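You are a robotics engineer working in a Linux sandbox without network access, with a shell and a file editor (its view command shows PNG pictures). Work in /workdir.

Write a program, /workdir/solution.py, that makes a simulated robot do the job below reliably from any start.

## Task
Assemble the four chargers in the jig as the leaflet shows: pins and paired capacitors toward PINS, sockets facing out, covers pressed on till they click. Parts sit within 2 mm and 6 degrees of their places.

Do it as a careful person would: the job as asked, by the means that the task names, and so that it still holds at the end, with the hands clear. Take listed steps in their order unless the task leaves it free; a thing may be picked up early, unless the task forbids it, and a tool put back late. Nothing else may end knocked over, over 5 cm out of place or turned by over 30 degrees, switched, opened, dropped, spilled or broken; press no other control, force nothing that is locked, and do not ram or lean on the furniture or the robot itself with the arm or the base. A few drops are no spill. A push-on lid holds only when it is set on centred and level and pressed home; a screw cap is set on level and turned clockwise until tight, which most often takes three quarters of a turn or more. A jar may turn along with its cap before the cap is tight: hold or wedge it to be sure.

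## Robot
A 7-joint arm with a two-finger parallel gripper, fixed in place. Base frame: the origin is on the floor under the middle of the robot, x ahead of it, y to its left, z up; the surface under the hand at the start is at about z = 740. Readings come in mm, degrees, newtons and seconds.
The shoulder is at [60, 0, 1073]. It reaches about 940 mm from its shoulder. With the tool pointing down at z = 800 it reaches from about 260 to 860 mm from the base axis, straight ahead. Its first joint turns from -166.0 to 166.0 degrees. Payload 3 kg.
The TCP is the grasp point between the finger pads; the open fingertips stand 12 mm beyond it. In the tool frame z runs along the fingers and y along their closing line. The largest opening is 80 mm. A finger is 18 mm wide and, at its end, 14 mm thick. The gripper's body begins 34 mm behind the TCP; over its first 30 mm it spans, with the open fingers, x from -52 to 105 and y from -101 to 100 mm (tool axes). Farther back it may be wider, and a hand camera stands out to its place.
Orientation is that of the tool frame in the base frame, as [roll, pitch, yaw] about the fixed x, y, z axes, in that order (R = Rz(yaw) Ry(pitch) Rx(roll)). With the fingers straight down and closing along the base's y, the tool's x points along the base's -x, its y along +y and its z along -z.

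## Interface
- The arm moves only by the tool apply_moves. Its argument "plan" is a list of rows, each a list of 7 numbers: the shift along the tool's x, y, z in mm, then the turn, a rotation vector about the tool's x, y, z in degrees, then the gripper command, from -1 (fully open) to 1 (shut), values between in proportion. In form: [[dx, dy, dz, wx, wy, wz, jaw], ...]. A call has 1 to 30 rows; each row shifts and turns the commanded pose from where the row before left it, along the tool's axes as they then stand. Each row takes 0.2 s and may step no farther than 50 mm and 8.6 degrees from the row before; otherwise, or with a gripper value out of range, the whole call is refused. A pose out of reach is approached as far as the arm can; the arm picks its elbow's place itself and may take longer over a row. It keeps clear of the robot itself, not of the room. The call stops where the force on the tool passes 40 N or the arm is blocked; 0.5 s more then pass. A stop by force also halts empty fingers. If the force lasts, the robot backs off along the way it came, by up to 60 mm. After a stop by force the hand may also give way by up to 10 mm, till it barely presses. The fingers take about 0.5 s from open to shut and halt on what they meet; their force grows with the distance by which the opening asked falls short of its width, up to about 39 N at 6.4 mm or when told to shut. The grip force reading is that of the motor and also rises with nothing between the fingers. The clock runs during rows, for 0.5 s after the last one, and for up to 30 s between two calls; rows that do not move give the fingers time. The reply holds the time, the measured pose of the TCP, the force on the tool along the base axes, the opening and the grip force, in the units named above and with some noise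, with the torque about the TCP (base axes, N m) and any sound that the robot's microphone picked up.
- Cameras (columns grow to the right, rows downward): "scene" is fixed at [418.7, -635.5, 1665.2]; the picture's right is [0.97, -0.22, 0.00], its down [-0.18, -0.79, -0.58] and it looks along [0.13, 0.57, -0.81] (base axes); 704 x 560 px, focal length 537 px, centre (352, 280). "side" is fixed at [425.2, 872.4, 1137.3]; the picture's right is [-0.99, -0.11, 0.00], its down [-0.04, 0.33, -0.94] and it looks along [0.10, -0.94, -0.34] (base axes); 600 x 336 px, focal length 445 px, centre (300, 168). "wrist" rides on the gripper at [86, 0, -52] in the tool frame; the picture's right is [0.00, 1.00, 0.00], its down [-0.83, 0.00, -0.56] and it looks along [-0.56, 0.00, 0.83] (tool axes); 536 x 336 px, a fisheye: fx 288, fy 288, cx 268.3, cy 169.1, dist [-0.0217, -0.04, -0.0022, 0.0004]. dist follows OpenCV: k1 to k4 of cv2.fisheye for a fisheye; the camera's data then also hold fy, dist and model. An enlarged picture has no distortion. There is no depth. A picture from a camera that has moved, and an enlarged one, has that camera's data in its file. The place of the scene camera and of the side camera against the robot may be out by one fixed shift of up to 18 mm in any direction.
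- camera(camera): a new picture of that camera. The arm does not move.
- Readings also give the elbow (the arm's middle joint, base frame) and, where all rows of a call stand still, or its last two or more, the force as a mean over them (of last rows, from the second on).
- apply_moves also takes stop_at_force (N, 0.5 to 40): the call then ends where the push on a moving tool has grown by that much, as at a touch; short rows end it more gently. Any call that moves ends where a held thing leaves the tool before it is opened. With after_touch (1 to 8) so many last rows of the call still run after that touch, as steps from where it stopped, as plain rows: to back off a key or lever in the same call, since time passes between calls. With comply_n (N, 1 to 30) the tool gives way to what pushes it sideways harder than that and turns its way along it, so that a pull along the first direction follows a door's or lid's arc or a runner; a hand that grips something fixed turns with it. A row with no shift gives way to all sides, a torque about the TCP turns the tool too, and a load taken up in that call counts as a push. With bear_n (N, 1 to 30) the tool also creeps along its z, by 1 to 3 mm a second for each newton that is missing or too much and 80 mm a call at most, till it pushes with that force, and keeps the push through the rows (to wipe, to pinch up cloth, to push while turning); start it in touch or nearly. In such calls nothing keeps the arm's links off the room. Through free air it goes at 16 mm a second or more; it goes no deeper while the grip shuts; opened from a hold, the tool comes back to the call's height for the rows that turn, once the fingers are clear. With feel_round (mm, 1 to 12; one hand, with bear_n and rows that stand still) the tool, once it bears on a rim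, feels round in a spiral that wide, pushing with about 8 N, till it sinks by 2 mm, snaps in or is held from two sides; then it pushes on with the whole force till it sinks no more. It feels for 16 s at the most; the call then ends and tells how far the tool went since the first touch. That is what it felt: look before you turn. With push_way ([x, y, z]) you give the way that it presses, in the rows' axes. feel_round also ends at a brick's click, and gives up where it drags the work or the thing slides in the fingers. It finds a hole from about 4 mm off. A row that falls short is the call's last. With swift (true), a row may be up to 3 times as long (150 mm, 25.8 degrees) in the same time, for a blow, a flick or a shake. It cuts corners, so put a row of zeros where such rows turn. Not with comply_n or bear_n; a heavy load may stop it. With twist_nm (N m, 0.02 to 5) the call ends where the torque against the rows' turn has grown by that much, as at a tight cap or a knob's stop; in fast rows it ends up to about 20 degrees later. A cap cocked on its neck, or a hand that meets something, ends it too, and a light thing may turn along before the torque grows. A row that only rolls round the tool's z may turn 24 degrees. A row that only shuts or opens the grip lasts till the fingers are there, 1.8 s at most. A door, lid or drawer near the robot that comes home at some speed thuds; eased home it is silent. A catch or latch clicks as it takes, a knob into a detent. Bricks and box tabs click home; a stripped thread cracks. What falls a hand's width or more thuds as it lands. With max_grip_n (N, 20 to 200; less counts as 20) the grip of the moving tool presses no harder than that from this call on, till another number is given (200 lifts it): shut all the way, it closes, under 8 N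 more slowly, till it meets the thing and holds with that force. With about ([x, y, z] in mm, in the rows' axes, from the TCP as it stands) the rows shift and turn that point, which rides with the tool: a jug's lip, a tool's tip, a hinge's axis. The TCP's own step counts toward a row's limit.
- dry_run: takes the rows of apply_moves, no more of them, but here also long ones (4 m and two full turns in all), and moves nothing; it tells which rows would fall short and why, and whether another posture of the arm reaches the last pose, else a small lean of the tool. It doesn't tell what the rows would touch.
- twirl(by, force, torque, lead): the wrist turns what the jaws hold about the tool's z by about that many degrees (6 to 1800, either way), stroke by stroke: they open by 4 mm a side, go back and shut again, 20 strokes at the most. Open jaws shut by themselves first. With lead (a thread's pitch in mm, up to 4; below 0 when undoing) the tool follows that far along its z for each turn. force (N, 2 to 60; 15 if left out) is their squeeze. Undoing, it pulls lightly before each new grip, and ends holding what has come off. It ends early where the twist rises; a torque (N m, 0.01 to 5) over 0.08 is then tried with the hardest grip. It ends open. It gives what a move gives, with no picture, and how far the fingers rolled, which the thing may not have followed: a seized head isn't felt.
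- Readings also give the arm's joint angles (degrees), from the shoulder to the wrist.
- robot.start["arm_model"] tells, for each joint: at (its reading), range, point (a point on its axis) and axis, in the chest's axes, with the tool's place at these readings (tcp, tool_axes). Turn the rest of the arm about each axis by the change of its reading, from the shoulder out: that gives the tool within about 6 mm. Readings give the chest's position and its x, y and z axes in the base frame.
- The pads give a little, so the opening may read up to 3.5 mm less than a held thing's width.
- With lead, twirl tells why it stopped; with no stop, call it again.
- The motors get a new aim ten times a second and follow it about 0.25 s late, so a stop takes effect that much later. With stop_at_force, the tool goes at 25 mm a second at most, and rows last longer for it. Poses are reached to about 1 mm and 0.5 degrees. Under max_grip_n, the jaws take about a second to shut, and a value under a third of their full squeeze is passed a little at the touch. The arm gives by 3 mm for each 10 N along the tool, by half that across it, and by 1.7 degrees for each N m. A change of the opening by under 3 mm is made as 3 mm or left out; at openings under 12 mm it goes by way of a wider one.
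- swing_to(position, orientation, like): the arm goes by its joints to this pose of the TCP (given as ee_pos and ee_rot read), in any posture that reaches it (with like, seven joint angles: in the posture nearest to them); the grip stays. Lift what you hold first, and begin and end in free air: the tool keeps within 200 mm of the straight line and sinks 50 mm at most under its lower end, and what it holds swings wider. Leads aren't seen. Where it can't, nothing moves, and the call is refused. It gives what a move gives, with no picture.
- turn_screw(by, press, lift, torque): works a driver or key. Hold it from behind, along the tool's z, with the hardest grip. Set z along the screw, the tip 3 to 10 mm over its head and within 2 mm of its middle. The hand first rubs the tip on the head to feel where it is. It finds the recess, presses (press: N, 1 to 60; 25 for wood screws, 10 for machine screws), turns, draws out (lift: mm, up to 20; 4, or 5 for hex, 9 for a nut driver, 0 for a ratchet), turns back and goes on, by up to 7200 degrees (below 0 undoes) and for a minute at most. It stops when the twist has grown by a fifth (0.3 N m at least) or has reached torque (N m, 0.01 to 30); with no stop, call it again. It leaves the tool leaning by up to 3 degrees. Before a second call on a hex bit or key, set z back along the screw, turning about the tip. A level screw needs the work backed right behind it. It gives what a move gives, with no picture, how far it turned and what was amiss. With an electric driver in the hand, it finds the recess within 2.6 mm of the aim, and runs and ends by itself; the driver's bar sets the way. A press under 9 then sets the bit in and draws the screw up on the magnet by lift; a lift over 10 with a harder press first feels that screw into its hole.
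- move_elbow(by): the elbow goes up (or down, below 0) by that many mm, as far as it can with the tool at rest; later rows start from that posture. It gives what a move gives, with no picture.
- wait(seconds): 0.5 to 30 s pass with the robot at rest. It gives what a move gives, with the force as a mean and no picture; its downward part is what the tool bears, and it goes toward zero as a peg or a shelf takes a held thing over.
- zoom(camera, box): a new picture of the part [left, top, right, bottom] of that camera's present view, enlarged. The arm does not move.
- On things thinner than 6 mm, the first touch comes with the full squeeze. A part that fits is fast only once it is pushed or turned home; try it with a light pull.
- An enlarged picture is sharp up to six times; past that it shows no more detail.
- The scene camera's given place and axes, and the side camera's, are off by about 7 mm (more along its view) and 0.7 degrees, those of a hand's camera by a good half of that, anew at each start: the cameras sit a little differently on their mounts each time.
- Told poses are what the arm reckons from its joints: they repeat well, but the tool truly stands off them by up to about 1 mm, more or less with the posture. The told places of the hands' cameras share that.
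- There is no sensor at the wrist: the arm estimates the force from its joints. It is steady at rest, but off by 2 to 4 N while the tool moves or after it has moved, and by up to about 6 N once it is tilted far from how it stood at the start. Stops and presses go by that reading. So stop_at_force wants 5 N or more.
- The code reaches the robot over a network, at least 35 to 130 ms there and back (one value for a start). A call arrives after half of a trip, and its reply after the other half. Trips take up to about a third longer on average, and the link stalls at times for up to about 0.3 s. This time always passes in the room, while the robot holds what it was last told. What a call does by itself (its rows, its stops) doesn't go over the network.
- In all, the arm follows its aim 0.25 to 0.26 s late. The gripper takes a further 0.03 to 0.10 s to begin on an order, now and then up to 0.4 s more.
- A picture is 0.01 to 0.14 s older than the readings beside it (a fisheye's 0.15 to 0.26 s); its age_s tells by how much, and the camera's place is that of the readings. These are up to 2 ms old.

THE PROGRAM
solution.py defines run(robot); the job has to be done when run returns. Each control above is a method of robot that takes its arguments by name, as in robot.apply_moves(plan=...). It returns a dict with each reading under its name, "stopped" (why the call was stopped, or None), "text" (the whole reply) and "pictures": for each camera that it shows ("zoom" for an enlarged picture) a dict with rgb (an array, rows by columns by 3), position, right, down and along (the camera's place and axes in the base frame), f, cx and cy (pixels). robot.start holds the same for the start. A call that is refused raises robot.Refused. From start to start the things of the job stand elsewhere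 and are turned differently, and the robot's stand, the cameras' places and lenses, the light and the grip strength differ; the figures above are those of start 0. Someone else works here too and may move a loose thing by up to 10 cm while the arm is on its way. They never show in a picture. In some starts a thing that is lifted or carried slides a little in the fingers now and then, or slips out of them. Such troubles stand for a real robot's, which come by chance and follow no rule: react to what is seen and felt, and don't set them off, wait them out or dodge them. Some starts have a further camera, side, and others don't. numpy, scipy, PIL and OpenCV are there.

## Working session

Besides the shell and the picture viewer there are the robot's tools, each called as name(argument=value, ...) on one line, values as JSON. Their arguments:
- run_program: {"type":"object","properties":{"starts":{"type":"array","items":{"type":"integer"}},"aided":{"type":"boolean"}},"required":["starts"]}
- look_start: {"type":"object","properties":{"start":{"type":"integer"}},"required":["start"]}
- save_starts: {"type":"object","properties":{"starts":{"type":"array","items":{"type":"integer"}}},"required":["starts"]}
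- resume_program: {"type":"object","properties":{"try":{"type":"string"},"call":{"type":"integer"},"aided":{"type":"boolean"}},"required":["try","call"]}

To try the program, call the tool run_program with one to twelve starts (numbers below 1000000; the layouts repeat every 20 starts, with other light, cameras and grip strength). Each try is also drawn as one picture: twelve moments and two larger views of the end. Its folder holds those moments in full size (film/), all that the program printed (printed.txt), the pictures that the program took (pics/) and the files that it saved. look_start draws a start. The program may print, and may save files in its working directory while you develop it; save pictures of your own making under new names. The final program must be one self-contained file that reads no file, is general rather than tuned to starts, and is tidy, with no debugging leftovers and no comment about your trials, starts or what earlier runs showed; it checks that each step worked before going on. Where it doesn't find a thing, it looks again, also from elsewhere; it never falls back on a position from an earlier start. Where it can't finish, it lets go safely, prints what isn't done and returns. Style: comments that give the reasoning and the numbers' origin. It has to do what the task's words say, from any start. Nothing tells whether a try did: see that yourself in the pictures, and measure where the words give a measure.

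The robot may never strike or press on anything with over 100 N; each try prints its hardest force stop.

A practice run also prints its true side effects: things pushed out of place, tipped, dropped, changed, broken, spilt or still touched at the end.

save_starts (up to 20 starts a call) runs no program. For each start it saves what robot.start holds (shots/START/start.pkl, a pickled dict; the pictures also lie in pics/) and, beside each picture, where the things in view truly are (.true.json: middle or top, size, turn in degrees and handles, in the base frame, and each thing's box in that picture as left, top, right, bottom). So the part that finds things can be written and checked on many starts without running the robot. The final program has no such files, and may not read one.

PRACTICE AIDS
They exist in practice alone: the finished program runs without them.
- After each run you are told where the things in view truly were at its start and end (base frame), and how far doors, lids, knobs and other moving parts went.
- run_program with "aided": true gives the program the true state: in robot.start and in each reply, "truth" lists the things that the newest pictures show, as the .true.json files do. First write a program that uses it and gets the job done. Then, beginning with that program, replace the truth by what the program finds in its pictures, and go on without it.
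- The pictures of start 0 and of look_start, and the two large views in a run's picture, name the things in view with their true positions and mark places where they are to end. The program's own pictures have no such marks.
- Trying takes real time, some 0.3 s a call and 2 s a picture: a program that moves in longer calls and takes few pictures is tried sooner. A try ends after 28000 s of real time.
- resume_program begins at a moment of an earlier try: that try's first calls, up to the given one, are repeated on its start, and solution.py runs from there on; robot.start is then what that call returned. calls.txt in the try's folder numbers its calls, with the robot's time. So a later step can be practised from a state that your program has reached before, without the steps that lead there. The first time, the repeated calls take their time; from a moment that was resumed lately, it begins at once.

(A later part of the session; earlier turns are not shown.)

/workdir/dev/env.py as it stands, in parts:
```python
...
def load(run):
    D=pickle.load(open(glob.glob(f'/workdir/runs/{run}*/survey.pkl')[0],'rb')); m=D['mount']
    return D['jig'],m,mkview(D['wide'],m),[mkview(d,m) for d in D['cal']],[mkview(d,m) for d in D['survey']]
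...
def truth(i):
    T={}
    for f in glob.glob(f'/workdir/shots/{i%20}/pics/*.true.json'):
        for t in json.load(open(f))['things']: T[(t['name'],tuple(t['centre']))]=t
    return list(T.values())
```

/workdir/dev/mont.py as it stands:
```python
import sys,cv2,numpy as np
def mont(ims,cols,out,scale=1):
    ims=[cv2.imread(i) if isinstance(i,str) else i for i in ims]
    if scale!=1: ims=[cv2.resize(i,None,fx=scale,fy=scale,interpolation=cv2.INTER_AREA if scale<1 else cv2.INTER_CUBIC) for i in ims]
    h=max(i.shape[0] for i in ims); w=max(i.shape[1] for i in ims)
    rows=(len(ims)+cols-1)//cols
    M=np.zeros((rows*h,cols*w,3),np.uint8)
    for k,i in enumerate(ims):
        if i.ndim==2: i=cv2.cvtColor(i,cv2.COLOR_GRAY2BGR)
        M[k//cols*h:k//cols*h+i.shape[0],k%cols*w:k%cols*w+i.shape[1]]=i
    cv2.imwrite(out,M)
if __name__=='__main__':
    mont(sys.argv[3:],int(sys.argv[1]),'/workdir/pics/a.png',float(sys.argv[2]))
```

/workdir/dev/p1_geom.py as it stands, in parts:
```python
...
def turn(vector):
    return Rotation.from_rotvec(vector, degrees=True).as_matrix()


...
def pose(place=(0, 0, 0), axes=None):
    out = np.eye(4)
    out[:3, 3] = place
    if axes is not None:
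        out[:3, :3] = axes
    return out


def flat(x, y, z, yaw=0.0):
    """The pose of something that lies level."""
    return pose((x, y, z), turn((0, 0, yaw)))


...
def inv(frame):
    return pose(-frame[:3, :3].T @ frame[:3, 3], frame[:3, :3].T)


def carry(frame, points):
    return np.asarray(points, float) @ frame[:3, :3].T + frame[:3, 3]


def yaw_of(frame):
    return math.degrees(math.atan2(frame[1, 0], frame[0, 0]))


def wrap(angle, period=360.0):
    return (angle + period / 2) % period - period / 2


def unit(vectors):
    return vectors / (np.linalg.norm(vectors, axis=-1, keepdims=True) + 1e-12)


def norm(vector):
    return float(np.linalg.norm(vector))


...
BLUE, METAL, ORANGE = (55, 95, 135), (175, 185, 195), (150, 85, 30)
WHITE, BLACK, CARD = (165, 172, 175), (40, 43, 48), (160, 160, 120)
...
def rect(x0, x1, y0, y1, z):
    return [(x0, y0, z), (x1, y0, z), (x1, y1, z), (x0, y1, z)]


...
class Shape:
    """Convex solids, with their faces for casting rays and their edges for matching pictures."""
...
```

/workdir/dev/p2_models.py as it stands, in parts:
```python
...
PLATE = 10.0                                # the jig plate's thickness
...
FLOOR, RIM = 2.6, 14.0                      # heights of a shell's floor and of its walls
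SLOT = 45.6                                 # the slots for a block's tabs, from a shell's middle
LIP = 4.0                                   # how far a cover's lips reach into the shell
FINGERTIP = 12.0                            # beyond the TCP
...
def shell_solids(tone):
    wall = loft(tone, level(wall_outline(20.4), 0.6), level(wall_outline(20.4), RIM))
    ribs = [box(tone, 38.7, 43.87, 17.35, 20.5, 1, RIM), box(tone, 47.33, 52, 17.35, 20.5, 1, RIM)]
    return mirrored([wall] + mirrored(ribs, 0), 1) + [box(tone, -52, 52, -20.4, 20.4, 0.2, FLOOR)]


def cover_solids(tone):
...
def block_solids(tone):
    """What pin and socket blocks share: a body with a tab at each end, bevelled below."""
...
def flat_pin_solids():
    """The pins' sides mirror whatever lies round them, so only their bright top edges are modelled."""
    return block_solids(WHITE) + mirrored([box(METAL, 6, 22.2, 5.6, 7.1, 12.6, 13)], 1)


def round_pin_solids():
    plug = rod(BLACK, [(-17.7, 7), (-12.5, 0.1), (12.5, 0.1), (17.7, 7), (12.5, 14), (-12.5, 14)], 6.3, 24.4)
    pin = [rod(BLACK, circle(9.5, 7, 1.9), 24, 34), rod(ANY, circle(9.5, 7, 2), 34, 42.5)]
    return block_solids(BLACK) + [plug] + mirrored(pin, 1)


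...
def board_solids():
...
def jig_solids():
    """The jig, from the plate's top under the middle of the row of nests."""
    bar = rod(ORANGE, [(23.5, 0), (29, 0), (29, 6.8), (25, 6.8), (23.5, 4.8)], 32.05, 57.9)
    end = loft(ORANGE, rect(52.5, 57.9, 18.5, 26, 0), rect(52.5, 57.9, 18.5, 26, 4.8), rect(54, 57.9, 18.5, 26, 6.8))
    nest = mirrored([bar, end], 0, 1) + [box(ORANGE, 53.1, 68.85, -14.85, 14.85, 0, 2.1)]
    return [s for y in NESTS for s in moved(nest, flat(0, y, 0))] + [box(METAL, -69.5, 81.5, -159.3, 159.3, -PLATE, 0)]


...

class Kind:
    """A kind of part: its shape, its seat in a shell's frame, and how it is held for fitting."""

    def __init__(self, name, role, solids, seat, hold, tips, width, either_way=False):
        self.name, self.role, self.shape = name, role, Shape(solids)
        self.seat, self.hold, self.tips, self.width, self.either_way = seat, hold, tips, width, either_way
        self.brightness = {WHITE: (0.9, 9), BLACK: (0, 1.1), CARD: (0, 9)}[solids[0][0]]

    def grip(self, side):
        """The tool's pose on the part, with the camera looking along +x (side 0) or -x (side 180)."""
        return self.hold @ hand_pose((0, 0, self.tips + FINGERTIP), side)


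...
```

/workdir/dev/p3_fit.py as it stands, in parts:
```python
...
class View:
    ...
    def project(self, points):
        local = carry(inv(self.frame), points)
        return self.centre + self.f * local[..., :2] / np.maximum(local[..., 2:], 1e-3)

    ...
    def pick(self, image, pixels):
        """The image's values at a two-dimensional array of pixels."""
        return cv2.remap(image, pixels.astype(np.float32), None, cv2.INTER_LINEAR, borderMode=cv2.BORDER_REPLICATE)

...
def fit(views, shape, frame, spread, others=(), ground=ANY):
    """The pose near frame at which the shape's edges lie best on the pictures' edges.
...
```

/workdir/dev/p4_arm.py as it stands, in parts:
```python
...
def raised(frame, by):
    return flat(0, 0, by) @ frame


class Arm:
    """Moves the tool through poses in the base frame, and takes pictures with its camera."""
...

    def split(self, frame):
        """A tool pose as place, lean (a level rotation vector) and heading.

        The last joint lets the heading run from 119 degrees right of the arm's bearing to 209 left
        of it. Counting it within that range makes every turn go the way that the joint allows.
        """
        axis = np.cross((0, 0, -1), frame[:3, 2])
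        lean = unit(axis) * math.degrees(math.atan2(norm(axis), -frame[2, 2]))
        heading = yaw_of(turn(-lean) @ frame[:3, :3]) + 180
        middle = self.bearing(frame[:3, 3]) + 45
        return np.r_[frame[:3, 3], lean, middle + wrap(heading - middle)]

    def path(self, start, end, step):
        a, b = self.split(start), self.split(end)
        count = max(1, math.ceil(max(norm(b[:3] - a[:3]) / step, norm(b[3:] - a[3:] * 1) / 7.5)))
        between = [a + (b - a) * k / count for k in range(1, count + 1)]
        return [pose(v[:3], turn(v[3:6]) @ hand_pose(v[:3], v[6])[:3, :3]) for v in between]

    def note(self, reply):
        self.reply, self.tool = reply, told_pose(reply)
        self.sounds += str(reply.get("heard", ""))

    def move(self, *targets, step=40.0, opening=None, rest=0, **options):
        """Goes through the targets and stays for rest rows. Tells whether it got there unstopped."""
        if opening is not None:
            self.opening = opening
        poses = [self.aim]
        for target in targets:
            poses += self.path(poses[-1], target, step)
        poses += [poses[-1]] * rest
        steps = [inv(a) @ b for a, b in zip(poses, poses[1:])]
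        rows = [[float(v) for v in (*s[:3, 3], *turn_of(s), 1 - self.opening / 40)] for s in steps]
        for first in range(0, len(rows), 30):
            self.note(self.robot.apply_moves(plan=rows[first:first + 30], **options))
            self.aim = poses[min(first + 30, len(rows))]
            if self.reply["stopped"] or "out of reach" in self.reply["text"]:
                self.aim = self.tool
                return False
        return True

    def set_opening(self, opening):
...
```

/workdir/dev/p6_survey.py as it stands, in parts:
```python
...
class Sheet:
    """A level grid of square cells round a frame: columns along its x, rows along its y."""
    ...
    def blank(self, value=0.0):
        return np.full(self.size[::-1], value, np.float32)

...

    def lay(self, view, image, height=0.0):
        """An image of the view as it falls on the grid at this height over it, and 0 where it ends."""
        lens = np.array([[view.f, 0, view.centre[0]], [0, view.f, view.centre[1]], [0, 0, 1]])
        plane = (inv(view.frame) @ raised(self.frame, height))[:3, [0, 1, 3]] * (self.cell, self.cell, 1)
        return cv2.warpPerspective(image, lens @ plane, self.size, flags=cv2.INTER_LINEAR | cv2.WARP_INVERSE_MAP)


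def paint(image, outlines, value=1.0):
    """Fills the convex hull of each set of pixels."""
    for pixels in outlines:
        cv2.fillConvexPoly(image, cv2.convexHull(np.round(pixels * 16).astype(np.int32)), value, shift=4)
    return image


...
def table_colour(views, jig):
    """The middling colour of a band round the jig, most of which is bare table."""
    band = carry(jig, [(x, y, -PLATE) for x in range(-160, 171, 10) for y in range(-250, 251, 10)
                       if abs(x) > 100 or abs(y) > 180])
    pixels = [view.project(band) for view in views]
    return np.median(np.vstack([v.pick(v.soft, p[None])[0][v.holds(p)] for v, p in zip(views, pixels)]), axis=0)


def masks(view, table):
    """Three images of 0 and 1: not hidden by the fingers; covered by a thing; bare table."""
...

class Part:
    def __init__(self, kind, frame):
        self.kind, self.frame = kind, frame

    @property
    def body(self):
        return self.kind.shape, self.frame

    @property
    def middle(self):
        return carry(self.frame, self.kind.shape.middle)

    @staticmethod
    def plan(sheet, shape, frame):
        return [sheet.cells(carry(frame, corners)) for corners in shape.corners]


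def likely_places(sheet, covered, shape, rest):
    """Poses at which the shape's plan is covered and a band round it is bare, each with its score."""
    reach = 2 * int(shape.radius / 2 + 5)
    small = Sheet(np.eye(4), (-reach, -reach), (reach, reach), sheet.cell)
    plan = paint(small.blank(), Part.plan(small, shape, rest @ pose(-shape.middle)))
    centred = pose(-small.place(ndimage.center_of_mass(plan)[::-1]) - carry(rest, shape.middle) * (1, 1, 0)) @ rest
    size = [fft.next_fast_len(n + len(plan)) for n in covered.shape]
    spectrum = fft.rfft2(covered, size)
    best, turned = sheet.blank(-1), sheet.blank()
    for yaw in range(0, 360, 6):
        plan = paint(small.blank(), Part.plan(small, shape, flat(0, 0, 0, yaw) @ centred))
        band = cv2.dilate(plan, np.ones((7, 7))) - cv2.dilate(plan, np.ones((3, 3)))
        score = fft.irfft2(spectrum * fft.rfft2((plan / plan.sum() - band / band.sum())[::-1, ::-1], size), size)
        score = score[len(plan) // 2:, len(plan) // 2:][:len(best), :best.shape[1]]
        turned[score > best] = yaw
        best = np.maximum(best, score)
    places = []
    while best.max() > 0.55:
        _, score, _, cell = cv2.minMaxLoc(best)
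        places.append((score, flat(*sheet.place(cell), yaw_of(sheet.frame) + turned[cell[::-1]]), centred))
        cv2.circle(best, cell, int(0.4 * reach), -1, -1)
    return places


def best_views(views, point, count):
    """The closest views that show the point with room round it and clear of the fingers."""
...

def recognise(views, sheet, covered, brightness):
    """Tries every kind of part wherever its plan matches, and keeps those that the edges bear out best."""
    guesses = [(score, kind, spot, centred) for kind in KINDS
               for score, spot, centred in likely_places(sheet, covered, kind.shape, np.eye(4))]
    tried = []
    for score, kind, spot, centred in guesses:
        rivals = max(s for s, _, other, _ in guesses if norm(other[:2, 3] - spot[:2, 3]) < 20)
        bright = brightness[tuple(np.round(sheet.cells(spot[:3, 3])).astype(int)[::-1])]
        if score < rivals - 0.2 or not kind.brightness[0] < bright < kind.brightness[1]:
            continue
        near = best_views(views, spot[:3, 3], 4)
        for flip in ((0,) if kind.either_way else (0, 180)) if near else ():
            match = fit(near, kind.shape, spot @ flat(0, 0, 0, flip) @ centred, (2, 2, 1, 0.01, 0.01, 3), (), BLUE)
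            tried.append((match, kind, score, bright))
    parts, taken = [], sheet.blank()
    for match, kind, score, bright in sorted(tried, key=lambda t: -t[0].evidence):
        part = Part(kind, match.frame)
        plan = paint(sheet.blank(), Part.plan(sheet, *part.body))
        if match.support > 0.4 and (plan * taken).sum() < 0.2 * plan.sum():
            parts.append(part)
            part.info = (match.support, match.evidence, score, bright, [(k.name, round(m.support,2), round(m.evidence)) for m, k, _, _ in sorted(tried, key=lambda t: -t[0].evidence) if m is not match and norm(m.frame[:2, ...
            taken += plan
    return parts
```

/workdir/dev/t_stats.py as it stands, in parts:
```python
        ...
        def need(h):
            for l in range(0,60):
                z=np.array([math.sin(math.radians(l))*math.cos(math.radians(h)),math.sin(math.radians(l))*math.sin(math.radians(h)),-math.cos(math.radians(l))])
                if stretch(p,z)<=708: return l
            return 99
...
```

View /workdir/pics/a.png

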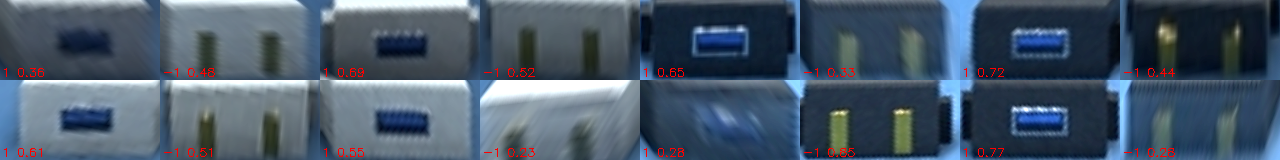

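```bash
cd /workdir/dev; python3 - <<'EOF'
s=open('p2_models.py').read()
i=s.index('class Kind:')
s=s[:i]+'''def hand_points(opening):
    """Points on the fingers and on the rest of the hand with its camera, in the tool frame."""
    def patch(x0, x1, y0, y1, z, pitch):
        xs, ys = [np.linspace(a, b, 2 + int((b - a) / pitch)) for a, b in ((x0, x1), (y0, y1))]
        return [(x, s * y, z) for x in xs for y in ys for s in (1, -1)]

    y = opening / 2
    tips = [p for z in (FINGERTIP, 5, -3) for p in patch(-9, 9, y, y + 14, z, 6)] + patch(-11, 11, y + 9, y + 23, -18, 12)
    body = (patch(-27, 27, 9, 101, -34, 18) + patch(-34, 34, 9, 101, -60, 30) + patch(-54, -30, 9, 30, -48, 25)
            + patch(72, 112, 0, 16, -40, 20) + patch(40, 112, 0, 16, -75, 25) + patch(-55, 55, 25, 55, -110, 55))
    return np.array(tips), np.array(body)


def hand_pose(place, heading, tilt=0.0, roll=0.0):
    """The tool pointing down, its camera looking toward heading; tilt > 0 steepens the camera's view."""
    return pose(place, turn((0, 0, heading)) @ np.diag([-1.0, 1, -1]) @ turn((0, tilt, 0)) @ turn((roll, 0, 0)))


# A place to grip, in the part's frame: its middle, the closing line's angle from y, its width, the
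# heights of the fingertips and of its top, and how much less it is liked than the best one.
Handle = collections.namedtuple("Handle", "x y angle width tips top cost")


class Kind:
    """A kind of part. seat: its pose in the shell; entry: how far over that it first meets it.

    It is put in by its first handle; the others serve to bring it to where that one can be taken.
    """

    def __init__(self, name, role, solids, seat, entry, handles):
        self.name, self.role, self.shape = name, role, Shape(solids)
        self.seat, self.entry, self.handles = seat, entry, handles
        self.either_way = role in ("shell", "cover")
        # Against the table's blue, white parts are 1.05 times as bright or more, black ones under 0.8.
        self.brightness = {WHITE: (0.85, 9), BLACK: (0, 1.05), CARD: (0, 9)}[solids[0][0]]


def side_handles(tips):
    return [Handle(x, 0, 0, 46, tips, RIM, abs(x) / 10) for x in (0, -20, 20, -39, 39)]


# Boards and blocks end up between the shell's walls, so they are held by what stays above the rim:
# 14 - 2.6 = 11.4 mm over their feet, and 0.5 mm to spare.
DEPTH = RIM - FLOOR
ENDS = [Handle(0, 0, 0, 34, DEPTH + 0.5, 18.7, 0), Handle(0, 0, 0, 40, 3, 11.3, 1)]
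BOARD_HANDLES = ([Handle(-7.85, -3.2, 0, 17.8, DEPTH + 0.5, 17.4, 0), Handle(-7.85, -3.2, 0, 17.8, 6.5, 17.4, 0),
                  Handle(-7.85, -3.2, 90, 17, 7, 17.4, 1), Handle(24, -7.3, 61, 9.5, 7, 18.2, 5),
                  Handle(24, -7.3, -29, 22, 7, 18.2, 7)]
                 + [Handle(-31.3, 9.8, angle, 9.5, 6, 15.8, 6) for angle in (0, 45, 90, 135)])
TONES = {"white": WHITE, "black": BLACK}
SHELLS = {c: Kind(c + " shell", "shell", shell_solids(t), np.eye(4), 6.8, side_handles(3)) for c, t in TONES.items()}
BOARD = Kind("board", "board", board_solids(), flat(0, 0, FLOOR), DEPTH - 1.6, BOARD_HANDLES)
BOARDS = {"white": BOARD, "black": BOARD}
PINS = {"white": Kind("flat pin block", "pins", flat_pin_solids(), flat(SLOT, 0, FLOOR), DEPTH,
                      ENDS + [Handle(7.9, 0, 90, 28.6, 4, 13, 4)]),
        "black": Kind("round pin block", "pins", round_pin_solids(), flat(SLOT, 0, FLOOR), DEPTH,
                      ENDS + [Handle(18, y, 90, 49, 1.5, 10, 5) for y in (-6, 6)])}
SOCKETS = {c: Kind(c + " socket block", "socket", block_solids(t), flat(-SLOT, 0, FLOOR), DEPTH,
                   ENDS + [Handle(0, 0, 90, 12.8, 4, 18.7, 1)]) for c, t in TONES.items()}
# A cover's lips pass the tops of the blocks, 21.3 mm up, 11.3 mm before it is home.
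COVERS = {c: Kind(c + " cover", "cover", cover_solids(t), flat(0, 0, RIM - LIP), 11.3, side_handles(LIP + 1.5))
          for c, t in TONES.items()}
JIG = Shape(jig_solids())

# The leaflet: white chargers with flat pins in nests 1 and 2, black ones with round pins in 3 and 4;
# steps 2 to 6 put in all shells, then all boards, pin blocks, socket blocks and covers.
COLOURS = ("white", "white", "black", "black")
STEPS = (SHELLS, BOARDS, PINS, SOCKETS, COVERS)


class Part:
    def __init__(self, kind, frame):
        self.kind, self.frame = kind, frame

    @property
    def body(self):
        return self.kind.shape, self.frame

    @property
    def middle(self):
        return carry(self.frame, self.kind.shape.middle)


'''
open('p2_models.py','w').write(s)

s=open('p6_survey.py').read()
i=s.index('class Part:'); j=s.index('def likely_places')
s=s[:i]+s[j:]
s=s.replace('''    def lay(self, view''','''    def plan(self, *bodies):
        """The outline from above of each solid of these bodies, in cells."""
        return [self.cells(carry(frame, corners)) for shape, frame in bodies for corners in shape.corners]

    def lay(self, view''')
s=s.replace("Part.plan(small, shape, rest @ pose(-shape.middle))","small.plan((shape, rest @ pose(-shape.middle)))").replace("Part.plan(small, shape, flat(0, 0, 0, yaw) @ centred)","small.plan((shape, flat(0, 0, 0, yaw) @ centred))")
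i=s.index('def recognise')
s=s[:i]+'''def port_outward(views, frame):
    """Above 0 if a socket block at this pose shows its blue port toward -x and its gold strips toward +x."""
    total = 0.0
    for view, face in itertools.product(views, (-1, 1)):
        facing = face * unit(carry(inv(frame), view.place))[0]
        if facing > 0.25:
            # On the face: the port's tongue, the two strips, and plain plastic.
            spots = [[(-2, 10), (2, 10), (0, 9), (0, 10.5)], [(-8, 5), (8, 5), (-8, 9), (8, 9)],
                     [(-13, 8), (13, 8), (-13, 5), (13, 5)]]
            colours = view.pick(view.soft, view.project(carry(frame, np.insert(spots, 0, 0, axis=2) + (6.4 * face, 0, 0))))
            tongue, strips, plain = ((colours[..., 2] - colours[..., 0]) / (colours.sum(2) + 20)).mean(1)
            total -= face * facing * (tongue + strips - 2 * plain)
    return total


def right_way_round(kind, views, frame):
    """Edges do not tell a socket block's two faces apart, but their colours do."""
    return frame @ flat(0, 0, 0, 180) if kind.role == "socket" and port_outward(views, frame) < 0 else frame


class Survey:
    """What views from all round tell about the table: its parts, its bare places, and all else on it."""

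    def __init__(self, views, jig, wanted):
        self.views, self.table = views, table_colour(views, jig)
        # The sheet covers what the arm can reach on the jig's side.
        self.sheet = sheet = Sheet(jig @ flat(0, 0, -PLATE), (-330, -700), (480, 700), 2.0)
        self.seen, self.thing, bare = zip(*[masks(view, self.table) for view in views])
        count = self.votes(self.seen, 3)
        # A cell is covered if nearly all views agree; beside a thing, some see the table.
        self.covered = np.clip((self.votes(self.thing, 3) / (count + 1e-3) - 0.6) / 0.3, 0, 1)
        self.bare = self.votes(bare, 0) > 0.5
        self.parts = self.recognise(collections.Counter(wanted))
        known = paint(sheet.blank(), sheet.plan((JIG, jig), *[part.body for part in self.parts]))
        other = (self.covered > 0.5) & (cv2.dilate(known, np.ones((11, 11))) == 0) | (count < 0.5)
        self.fixtures = self.carve(cv2.morphologyEx(other.astype(np.float32), cv2.MORPH_OPEN, np.ones((3, 3))))

    def votes(self, images, height):
        return sum(self.sheet.lay(view, image, height) for view, image in zip(self.views, images))

    def carve(self, footprints):
        """Heights for unknown things: each may reach up to where some view looks past it onto the table."""
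        clear = [cv2.erode(seen - thing, np.ones((5, 5))) for seen, thing in zip(self.seen, self.thing)]
        heights = self.sheet.blank(260)
        for height in (200, 150, 110, 80, 60, 45, 30, 18):
            heights[self.votes(clear, height) > 0.9] = height
        # Rims overhang their feet by a few millimetres.
        return cv2.dilate(heights * footprints, np.ones((5, 5)))

    def recognise(self, wanted):
        """Tries each kind wherever its plan matches, and keeps those that the edges bear out best."""
        sheet = self.sheet
        blues = [seen * view.soft[..., 2] / np.float32(self.table[2]) for view, seen in zip(self.views, self.seen)]
        brightness = cv2.blur(self.votes(blues, 12) / (self.votes(self.seen, 12) + 1e-3), (5, 5))
        guesses = [(kind, *place) for kind in wanted for place in likely_places(sheet, self.covered, kind.shape, np.eye(4))]
        tried = []
        for kind, score, spot, centred in guesses:
            rival = max(s for _, s, other, _ in guesses if norm(other[:2, 3] - spot[:2, 3]) < 20)
            column, row = np.round(sheet.cells(spot[:3, 3])).astype(int)
            near = best_views(self.views, spot[:3, 3], 4)
            if near and score > rival - 0.2 and kind.brightness[0] < brightness[row, column] < kind.brightness[1]:
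                for flip in (0, 180) if kind.role in ("board", "pins") else (0,):
                    match = fit(near, kind.shape, spot @ flat(0, 0, 0, flip) @ centred, (2, 2, 1, 0.01, 0.01, 3), (), BLUE)
                    if match.support > 0.45:
                        # A plan that matches 0.1 better is worth 20 mm of edges.
                        tried.append((match.evidence + 200 * score, kind, right_way_round(kind, near, match.frame)))
        parts, taken = [], sheet.blank()
        for _, kind, frame in sorted(tried, key=lambda t: -t[0]):
            plan = paint(sheet.blank(), sheet.plan((kind.shape, frame)))
            if wanted[kind] and (plan * taken).sum() < 0.2 * plan.sum():
                parts.append(Part(kind, frame))
                wanted[kind] -= 1
                taken += plan
        return parts


'''
open('p6_survey.py','w').write(s)

s=open('p4_arm.py').read()
i=s.index('    def split(self'); j=s.index('    def note(self')
s=s[:i]+'''    def split(self, frame):
        """A tool pose as bearing, distance and height from the shoulder, then lean and heading from there.

        The last joint lets the heading run from 119 degrees right of the arm's bearing to 209 left
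        of it. Counting it within that range makes every turn go the way that the joint allows.
        """
        bearing = self.bearing(frame[:3, 3])
        local = flat(0, 0, 0, -bearing) @ pose(-self.shoulder) @ frame
        axis = np.cross((0, 0, -1), local[:3, 2])
        lean = unit(axis) * math.degrees(math.atan2(norm(axis), -local[2, 2]))
        heading = 45 + wrap(yaw_of(turn(-lean) @ local[:3, :3]) + 180 - 45)
        return np.array([bearing, local[0, 3], local[2, 3], lean[0], lean[1], heading])

    def join(self, numbers):
        bearing, distance, height, sideways, inward, heading = numbers
        return (flat(*self.shoulder, bearing) @ pose((distance, 0, height), turn((sideways, inward, 0)))
                @ hand_pose((0, 0, 0), heading))

    def path(self, start, end, step):
        """Poses from start to end, in an arc round the robot and at most 7.5 degrees apart."""
        a, b = self.split(start), self.split(end)
        change = b - a
        length = norm((math.radians(change[0]) * max(a[1], b[1]), change[1], change[2]))
        count = max(1, math.ceil(max(length / step, (norm(change[3:5]) + abs(change[5] + change[0])) / 7.5)))
        return [self.join(a + change * k / count) for k in range(1, count + 1)]

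    def strain(self, frame):
        """A price for how near a tool pose is to what the arm cannot do; from 100 on it cannot.

        From the arm's model: the wrist is 207 mm behind the TCP and 88 mm off the tool's axis, upper
        arm and forearm are 327 and 393 mm, and the forearm's axis dips 12 degrees under its chord.
        """
        axis = frame[:3, 2]
        flange = frame[:3, 3] - 207 * axis - self.shoulder
        wrist = flange - 88 * unit(flange - (flange @ axis) * axis)
        stretch = norm(wrist)
        corner = math.acos(np.clip((393 ** 2 + stretch ** 2 - 327 ** 2) / (2 * 393 * stretch), -1, 1))
        dip = -math.asin(wrist[2] / stretch) + corner + math.radians(12)
        forearm = np.r_[unit(wrist[:2]) * math.cos(dip), -math.sin(dip)]
        # With the tool in line with the forearm the wrist loses an axis.
        bend = math.degrees(math.acos(np.clip(forearm @ axis, -1, 1)))
        heading = self.split(frame)[5]
        return (np.interp(stretch, (250, 290, 695, 708, 714, 718), (100, 0, 0, 4, 14, 100))
                + np.interp(bend, (0, 8, 16, 25), (40, 14, 3, 0))
                + np.interp(heading, (-119, -112, -95, 185, 202, 209), (100, 8, 0, 0, 8, 100)))

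'''+s[j:]
open('p4_arm.py','w').write(s)
EOF
cat > p7_plan.py <<'EOF'
# ---------------------------------------------------------------------------
# Room to move in, and grasps
# ---------------------------------------------------------------------------

class Ground:
    """The heights of everything on the table, for telling how much room there is round a point."""

    LEVELS = np.array([0.5, 4, 7, 9.5, 11.5, 14, 16.5, 19, 22, 24.5, 28, 32, 35, 45, 60, 80, 110, 150, 200, 260])

    def __init__(self, survey, bodies):
        self.sheet = sheet = survey.sheet
        self.table = sheet.frame[2, 3]
        solids = [carry(frame, corners) for shape, frame in bodies for corners in shape.corners]
        heights = sheet.blank()
        for corners in sorted(solids, key=lambda c: c[:, 2].max()):
            paint(heights, [sheet.cells(corners)], corners[:, 2].max() - self.table)
        heights = np.maximum(heights, survey.fixtures)

        def distance(inside):
            return cv2.distanceTransform(inside.astype(np.uint8), cv2.DIST_L2, 5).clip(0, 200) * sheet.cell

        self.gaps = np.array([distance(heights <= level) - distance(heights > level) for level in self.LEVELS])

    def gap(self, points):
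        """How far each point is, sideways, from anything that stands higher; below 0 inside it."""
        layer = np.searchsorted(self.LEVELS, points[:, 2] - self.table, "right") - 1
        cells = self.sheet.cells(points)
        gaps = ndimage.map_coordinates(self.gaps, [layer, cells[:, 1], cells[:, 0]], order=1, mode="nearest")
        return np.where(layer < 0, -30, gaps)

    def crowding(self, tool, points):
        """A price for too little room: 3 mm are wanted round the fingers and 8 round the rest."""
        tips, body = self.gap(carry(tool, points[0])).min(), self.gap(carry(raised(tool, -6), points[1])).min()
        return np.interp(tips, (-6, 0, 1, 3), (100, 25, 8, 0)) + np.interp(body, (-80, 0, 8), (90, 12, 0))


Grasp = collections.namedtuple("Grasp", "cost tool opening handle side slew pitch roll")

RESTING = 12.0      # the price of setting a part down once more to take it anew


def grasp_pose(handle, side, slew, pitch, roll, opening):
    """The tool on a handle, in the part's frame: the pads' lowest corner over its middle."""
    tool = hand_pose((0, 0, 0), handle.angle + side + slew, pitch, roll)
    corner = carry(tool, (-9 * np.clip(pitch / 25, -1, 1), 0, FINGERTIP))
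    lowest = carry(tool, rect(-9, 9, -opening / 2 - 14, opening / 2 + 14, FINGERTIP))[:, 2].min()
    return pose((handle.x - corner[0], handle.y - corner[1], handle.tips - lowest)) @ tool


def grasp_choices(kind):
    """Every way to take a kind of part, cheapest first.

    A lean about the closing line (pitch) leaves the pads flat on the part. With slew the part turns
    into the jaws as they shut, and with roll it tips into them, so both are kept for need.
    """
    choices = []
    for handle, side, slew, pitch, roll, spare in itertools.product(
            kind.handles, (0, 180), (0, 10, -10, 20, -20, 30, -30), range(-48, 49, 4), (0, 5, -5, 10, -10), (7, 3.5)):
        across = handle.width / math.cos(math.radians(slew)) + 18 * math.tan(math.radians(abs(slew)))
        opening = across + 2 * spare
        overlap = handle.top - handle.tips - (handle.width + 14 + spare) * math.sin(math.radians(abs(roll)))
        if opening > 80 or overlap < (4.5 + abs(pitch) / 10 if handle is kind.handles[0] else 2.5 + abs(pitch) / 16):
            continue
        ready = handle is kind.handles[0] and slew == roll == 0 and abs(pitch) <= 12
        cost = (RESTING * (not ready) + handle.cost + 0.12 * abs(pitch) + 0.01 * slew ** 2 + 0.2 * abs(slew)
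                + 0.8 * abs(roll) + (7 - spare) / 2)
        choices.append((cost, opening, handle, side, slew, pitch, roll))
    return sorted(choices, key=lambda choice: choice[0])


def plan_grasp(arm, ground, part, extra):
    """The cheapest grasp, counting the arm's strain, lack of room and extra(handle, side)."""
    best = None
    for cost, opening, *way in grasp_choices(part.kind):
        if cost >= (best.cost if best else 100):
            break
        tool = part.frame @ grasp_pose(*way, opening)
        cost += arm.strain(tool) + extra(*way[:2])
        if cost < (best.cost if best else 100):
            cost += ground.crowding(tool, hand_points(opening))
            if cost < (best.cost if best else 100):
                best = Grasp(cost, tool, opening, *way)
    return best


EOF
cat > t4.py <<'EOF'
from env import *
class R: pass
ims=[]
for run in sys.argv[1:]:
    jig,m,w,cal,S=load(run); t0=time.time(); n=int(run[9:])
    r=R(); r.start=pickle.load(open(f'/workdir/shots/{n%20}/start.pkl','rb')); arm=Arm(r)
    sv=Survey(S,jig,[st[c] for st in STEPS for c in COLOURS]); t1=time.time()
    G=Ground(sv,[(JIG,jig)]+[p.body for p in sv.parts]); t2=time.time()
    T=truth(n); out=[]
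    for p in sv.parts:
        t=min(T,key=lambda t:norm(p.middle[:2]-t['centre'][:2])); d=norm(p.middle[:2]-t['centre'][:2]); dy=wrap(yaw_of(p.frame)-t['yaw']+(90 if p.kind.role=='socket' else -90),180 if p.kind.either_way else 360)
        bad=(d>3 or abs(dy)>3 or t['name'].split()[0] not in p.kind.name+' charger' or t['name'].split()[-1] not in p.kind.name) if p.kind.role!='cover' else d<30
        g=plan_grasp(arm,G,p,lambda h,s:0)
        if bad or g is None or g.cost>3: out.append(f"  {'BAD' if bad else ''} {p.kind.name} {p.middle[:2].round()} "+(f"cost {g.cost:.0f} strain {arm.strain(g.tool):.0f} crowd {G.crowding(g.tool,hand_points(g.opening)):.0f} h{p.kind.handles.index(g.handle)} side{g.side} slew{g.slew} pitch{g.pitch} roll{g.roll} open{g.opening:.0f}" if g else 'NONE'))
    print(run,len(sv.parts),'t',round(t1-t0),round(t2-t1,1),round(time.time()-t2)); print('\n'.join(out))
    im=cv2.applyColorMap(np.clip(sv.fixtures,0,255).astype(np.uint8),cv2.COLORMAP_JET); im[(G.gaps[0]<0)&(sv.fixtures==0)]=255
    ims.append(im.transpose(1,0,2)[::-1,::-1])
mont(ims,2,'/workdir/pics/a.png',.8)
EOF
python3 t4.py 014_start24 014_start25 014_start27 014_start28 014_start32 014_start34
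```

```text
014_start24 20 t 13 0.1 9
   white shell [402.  38.] cost 20 strain 0 crowd 0 h3 side180 slew0 pitch32 roll0 open60
   board [ 636. -552.] cost 25 strain 0 crowd 0 h2 side0 slew0 pitch-20 roll-10 open24
   board [ 745. -543.] cost 37 strain 4 crowd 0 h3 side0 slew-20 pitch36 roll-5 open31
   black shell [798. -48.] cost 18 strain 0 crowd 0 h3 side180 slew0 pitch16 roll0 open60
   black cover [ 734. -455.] cost 5 strain 3 crowd 0 h0 side180 slew0 pitch-12 roll0 open60
   flat pin block [ 801. -293.] cost 7 strain 0 crowd 6 h0 side180 slew0 pitch-12 roll0 open48
  BAD white socket block [ 416. -117.] cost 3 strain 1 crowd 0 h0 side0 slew0 pitch-12 roll0 open48
   black socket block [850. 134.] cost 35 strain 1 crowd 7 h2 side180 slew-20 pitch-24 roll5 open34
014_start25 20 t 12 0.1 2
   board [ 657. -392.] cost 22 strain 0 crowd 0 h8 side180 slew-10 pitch-4 roll0 open27
   round pin block [808. -56.] cost 17 strain 0 crowd 0 h3 side180 slew0 pitch0 roll0 open63
   round pin block [865. 266.] cost 52 strain 9 crowd 20 h2 side180 slew0 pitch48 roll0 open63
   white socket block [ 783. -254.] cost 13 strain 0 crowd 0 h2 side180 slew0 pitch0 roll0 open27
014_start27 20 t 13 0.1 6
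   black shell [637. 531.] cost 25 strain 3 crowd 22 h0 side0 slew0 pitch0 roll0 open60
   board [857. 210.] cost 27 strain 0 crowd 1 h2 side0 slew10 pitch40 roll5 open27
   black cover [809. 393.] cost 16 strain 0 crowd 0 h1 side180 slew0 pitch20 roll0 open60
   black socket block [541. 718.] cost 42 strain 3 crowd 20 h1 side0 slew0 pitch44 roll0 open54
014_start28 20 t 12 0.1 4
   white shell [479.  33.] cost 3 strain 2 crowd 0 h0 side0 slew0 pitch12 roll0 open60
   board [ 673. -503.] cost 25 strain 0 crowd 1 h7 side0 slew10 pitch-24 roll0 open27
   white cover [ 402. -125.] cost 9 strain 8 crowd 0 h0 side180 slew0 pitch-12 roll0 open60
   black cover [ 746. -418.] cost 3 strain 2 crowd 0 h0 side0 slew0 pitch-12 roll0 open60
   flat pin block [799. -24.] cost 19 strain 0 crowd 0 h2 side180 slew10 pitch-4 roll0 open46
   white socket block [ 797. -223.] cost 13 strain 0 crowd 11 h0 side0 slew0 pitch-12 roll0 open48
   black socket block [ 823. -326.] cost 21 strain 2 crowd 0 h2 side0 slew0 pitch-20 roll5 open27
   round pin block [869. 169.] cost 63 strain 1 crowd 41 h2 side180 slew0 pitch-28 roll0 open63
014_start32 20 t 12 0.1 2
   white shell [425. -58.] cost 6 strain 5 crowd 0 h0 side0 slew0 pitch12 roll0 open60
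   board [ 583. -447.] cost 18 strain 0 crowd 0 h8 side180 slew0 pitch0 roll0 open24
   round pin block [814. -50.] cost 23 strain 0 crowd 2 h2 side0 slew-10 pitch-12 roll0 open67
   round pin block [ 801. -148.] cost 17 strain 0 crowd 0 h2 side0 slew0 pitch0 roll0 open63
   flat pin block [ 849. -344.] cost 61 strain 12 crowd 22 h1 side0 slew-20 pitch48 roll0 open63
   black socket block [766.  91.] cost 13 strain 0 crowd 0 h2 side0 slew0 pitch0 roll0 open27
014_start34 20 t 13 0.1 3
   white shell [243. 846.] cost 19 strain 0 crowd 0 h1 side180 slew0 pitch44 roll0 open60
   black shell [334. 765.] cost 3 strain 2 crowd 0 h0 side180 slew0 pitch-12 roll0 open60
   board [812. 228.] cost 26 strain 0 crowd 0 h2 side0 slew0 pitch-24 roll-10 open24
   round pin block [745. 470.] cost 21 strain 2 crowd 0 h3 side180 slew0 pitch-16 roll0 open63
   round pin block [532. 671.] cost 16 strain 0 crowd 0 h0 side0 slew-10 pitch-12 roll0 open52
```

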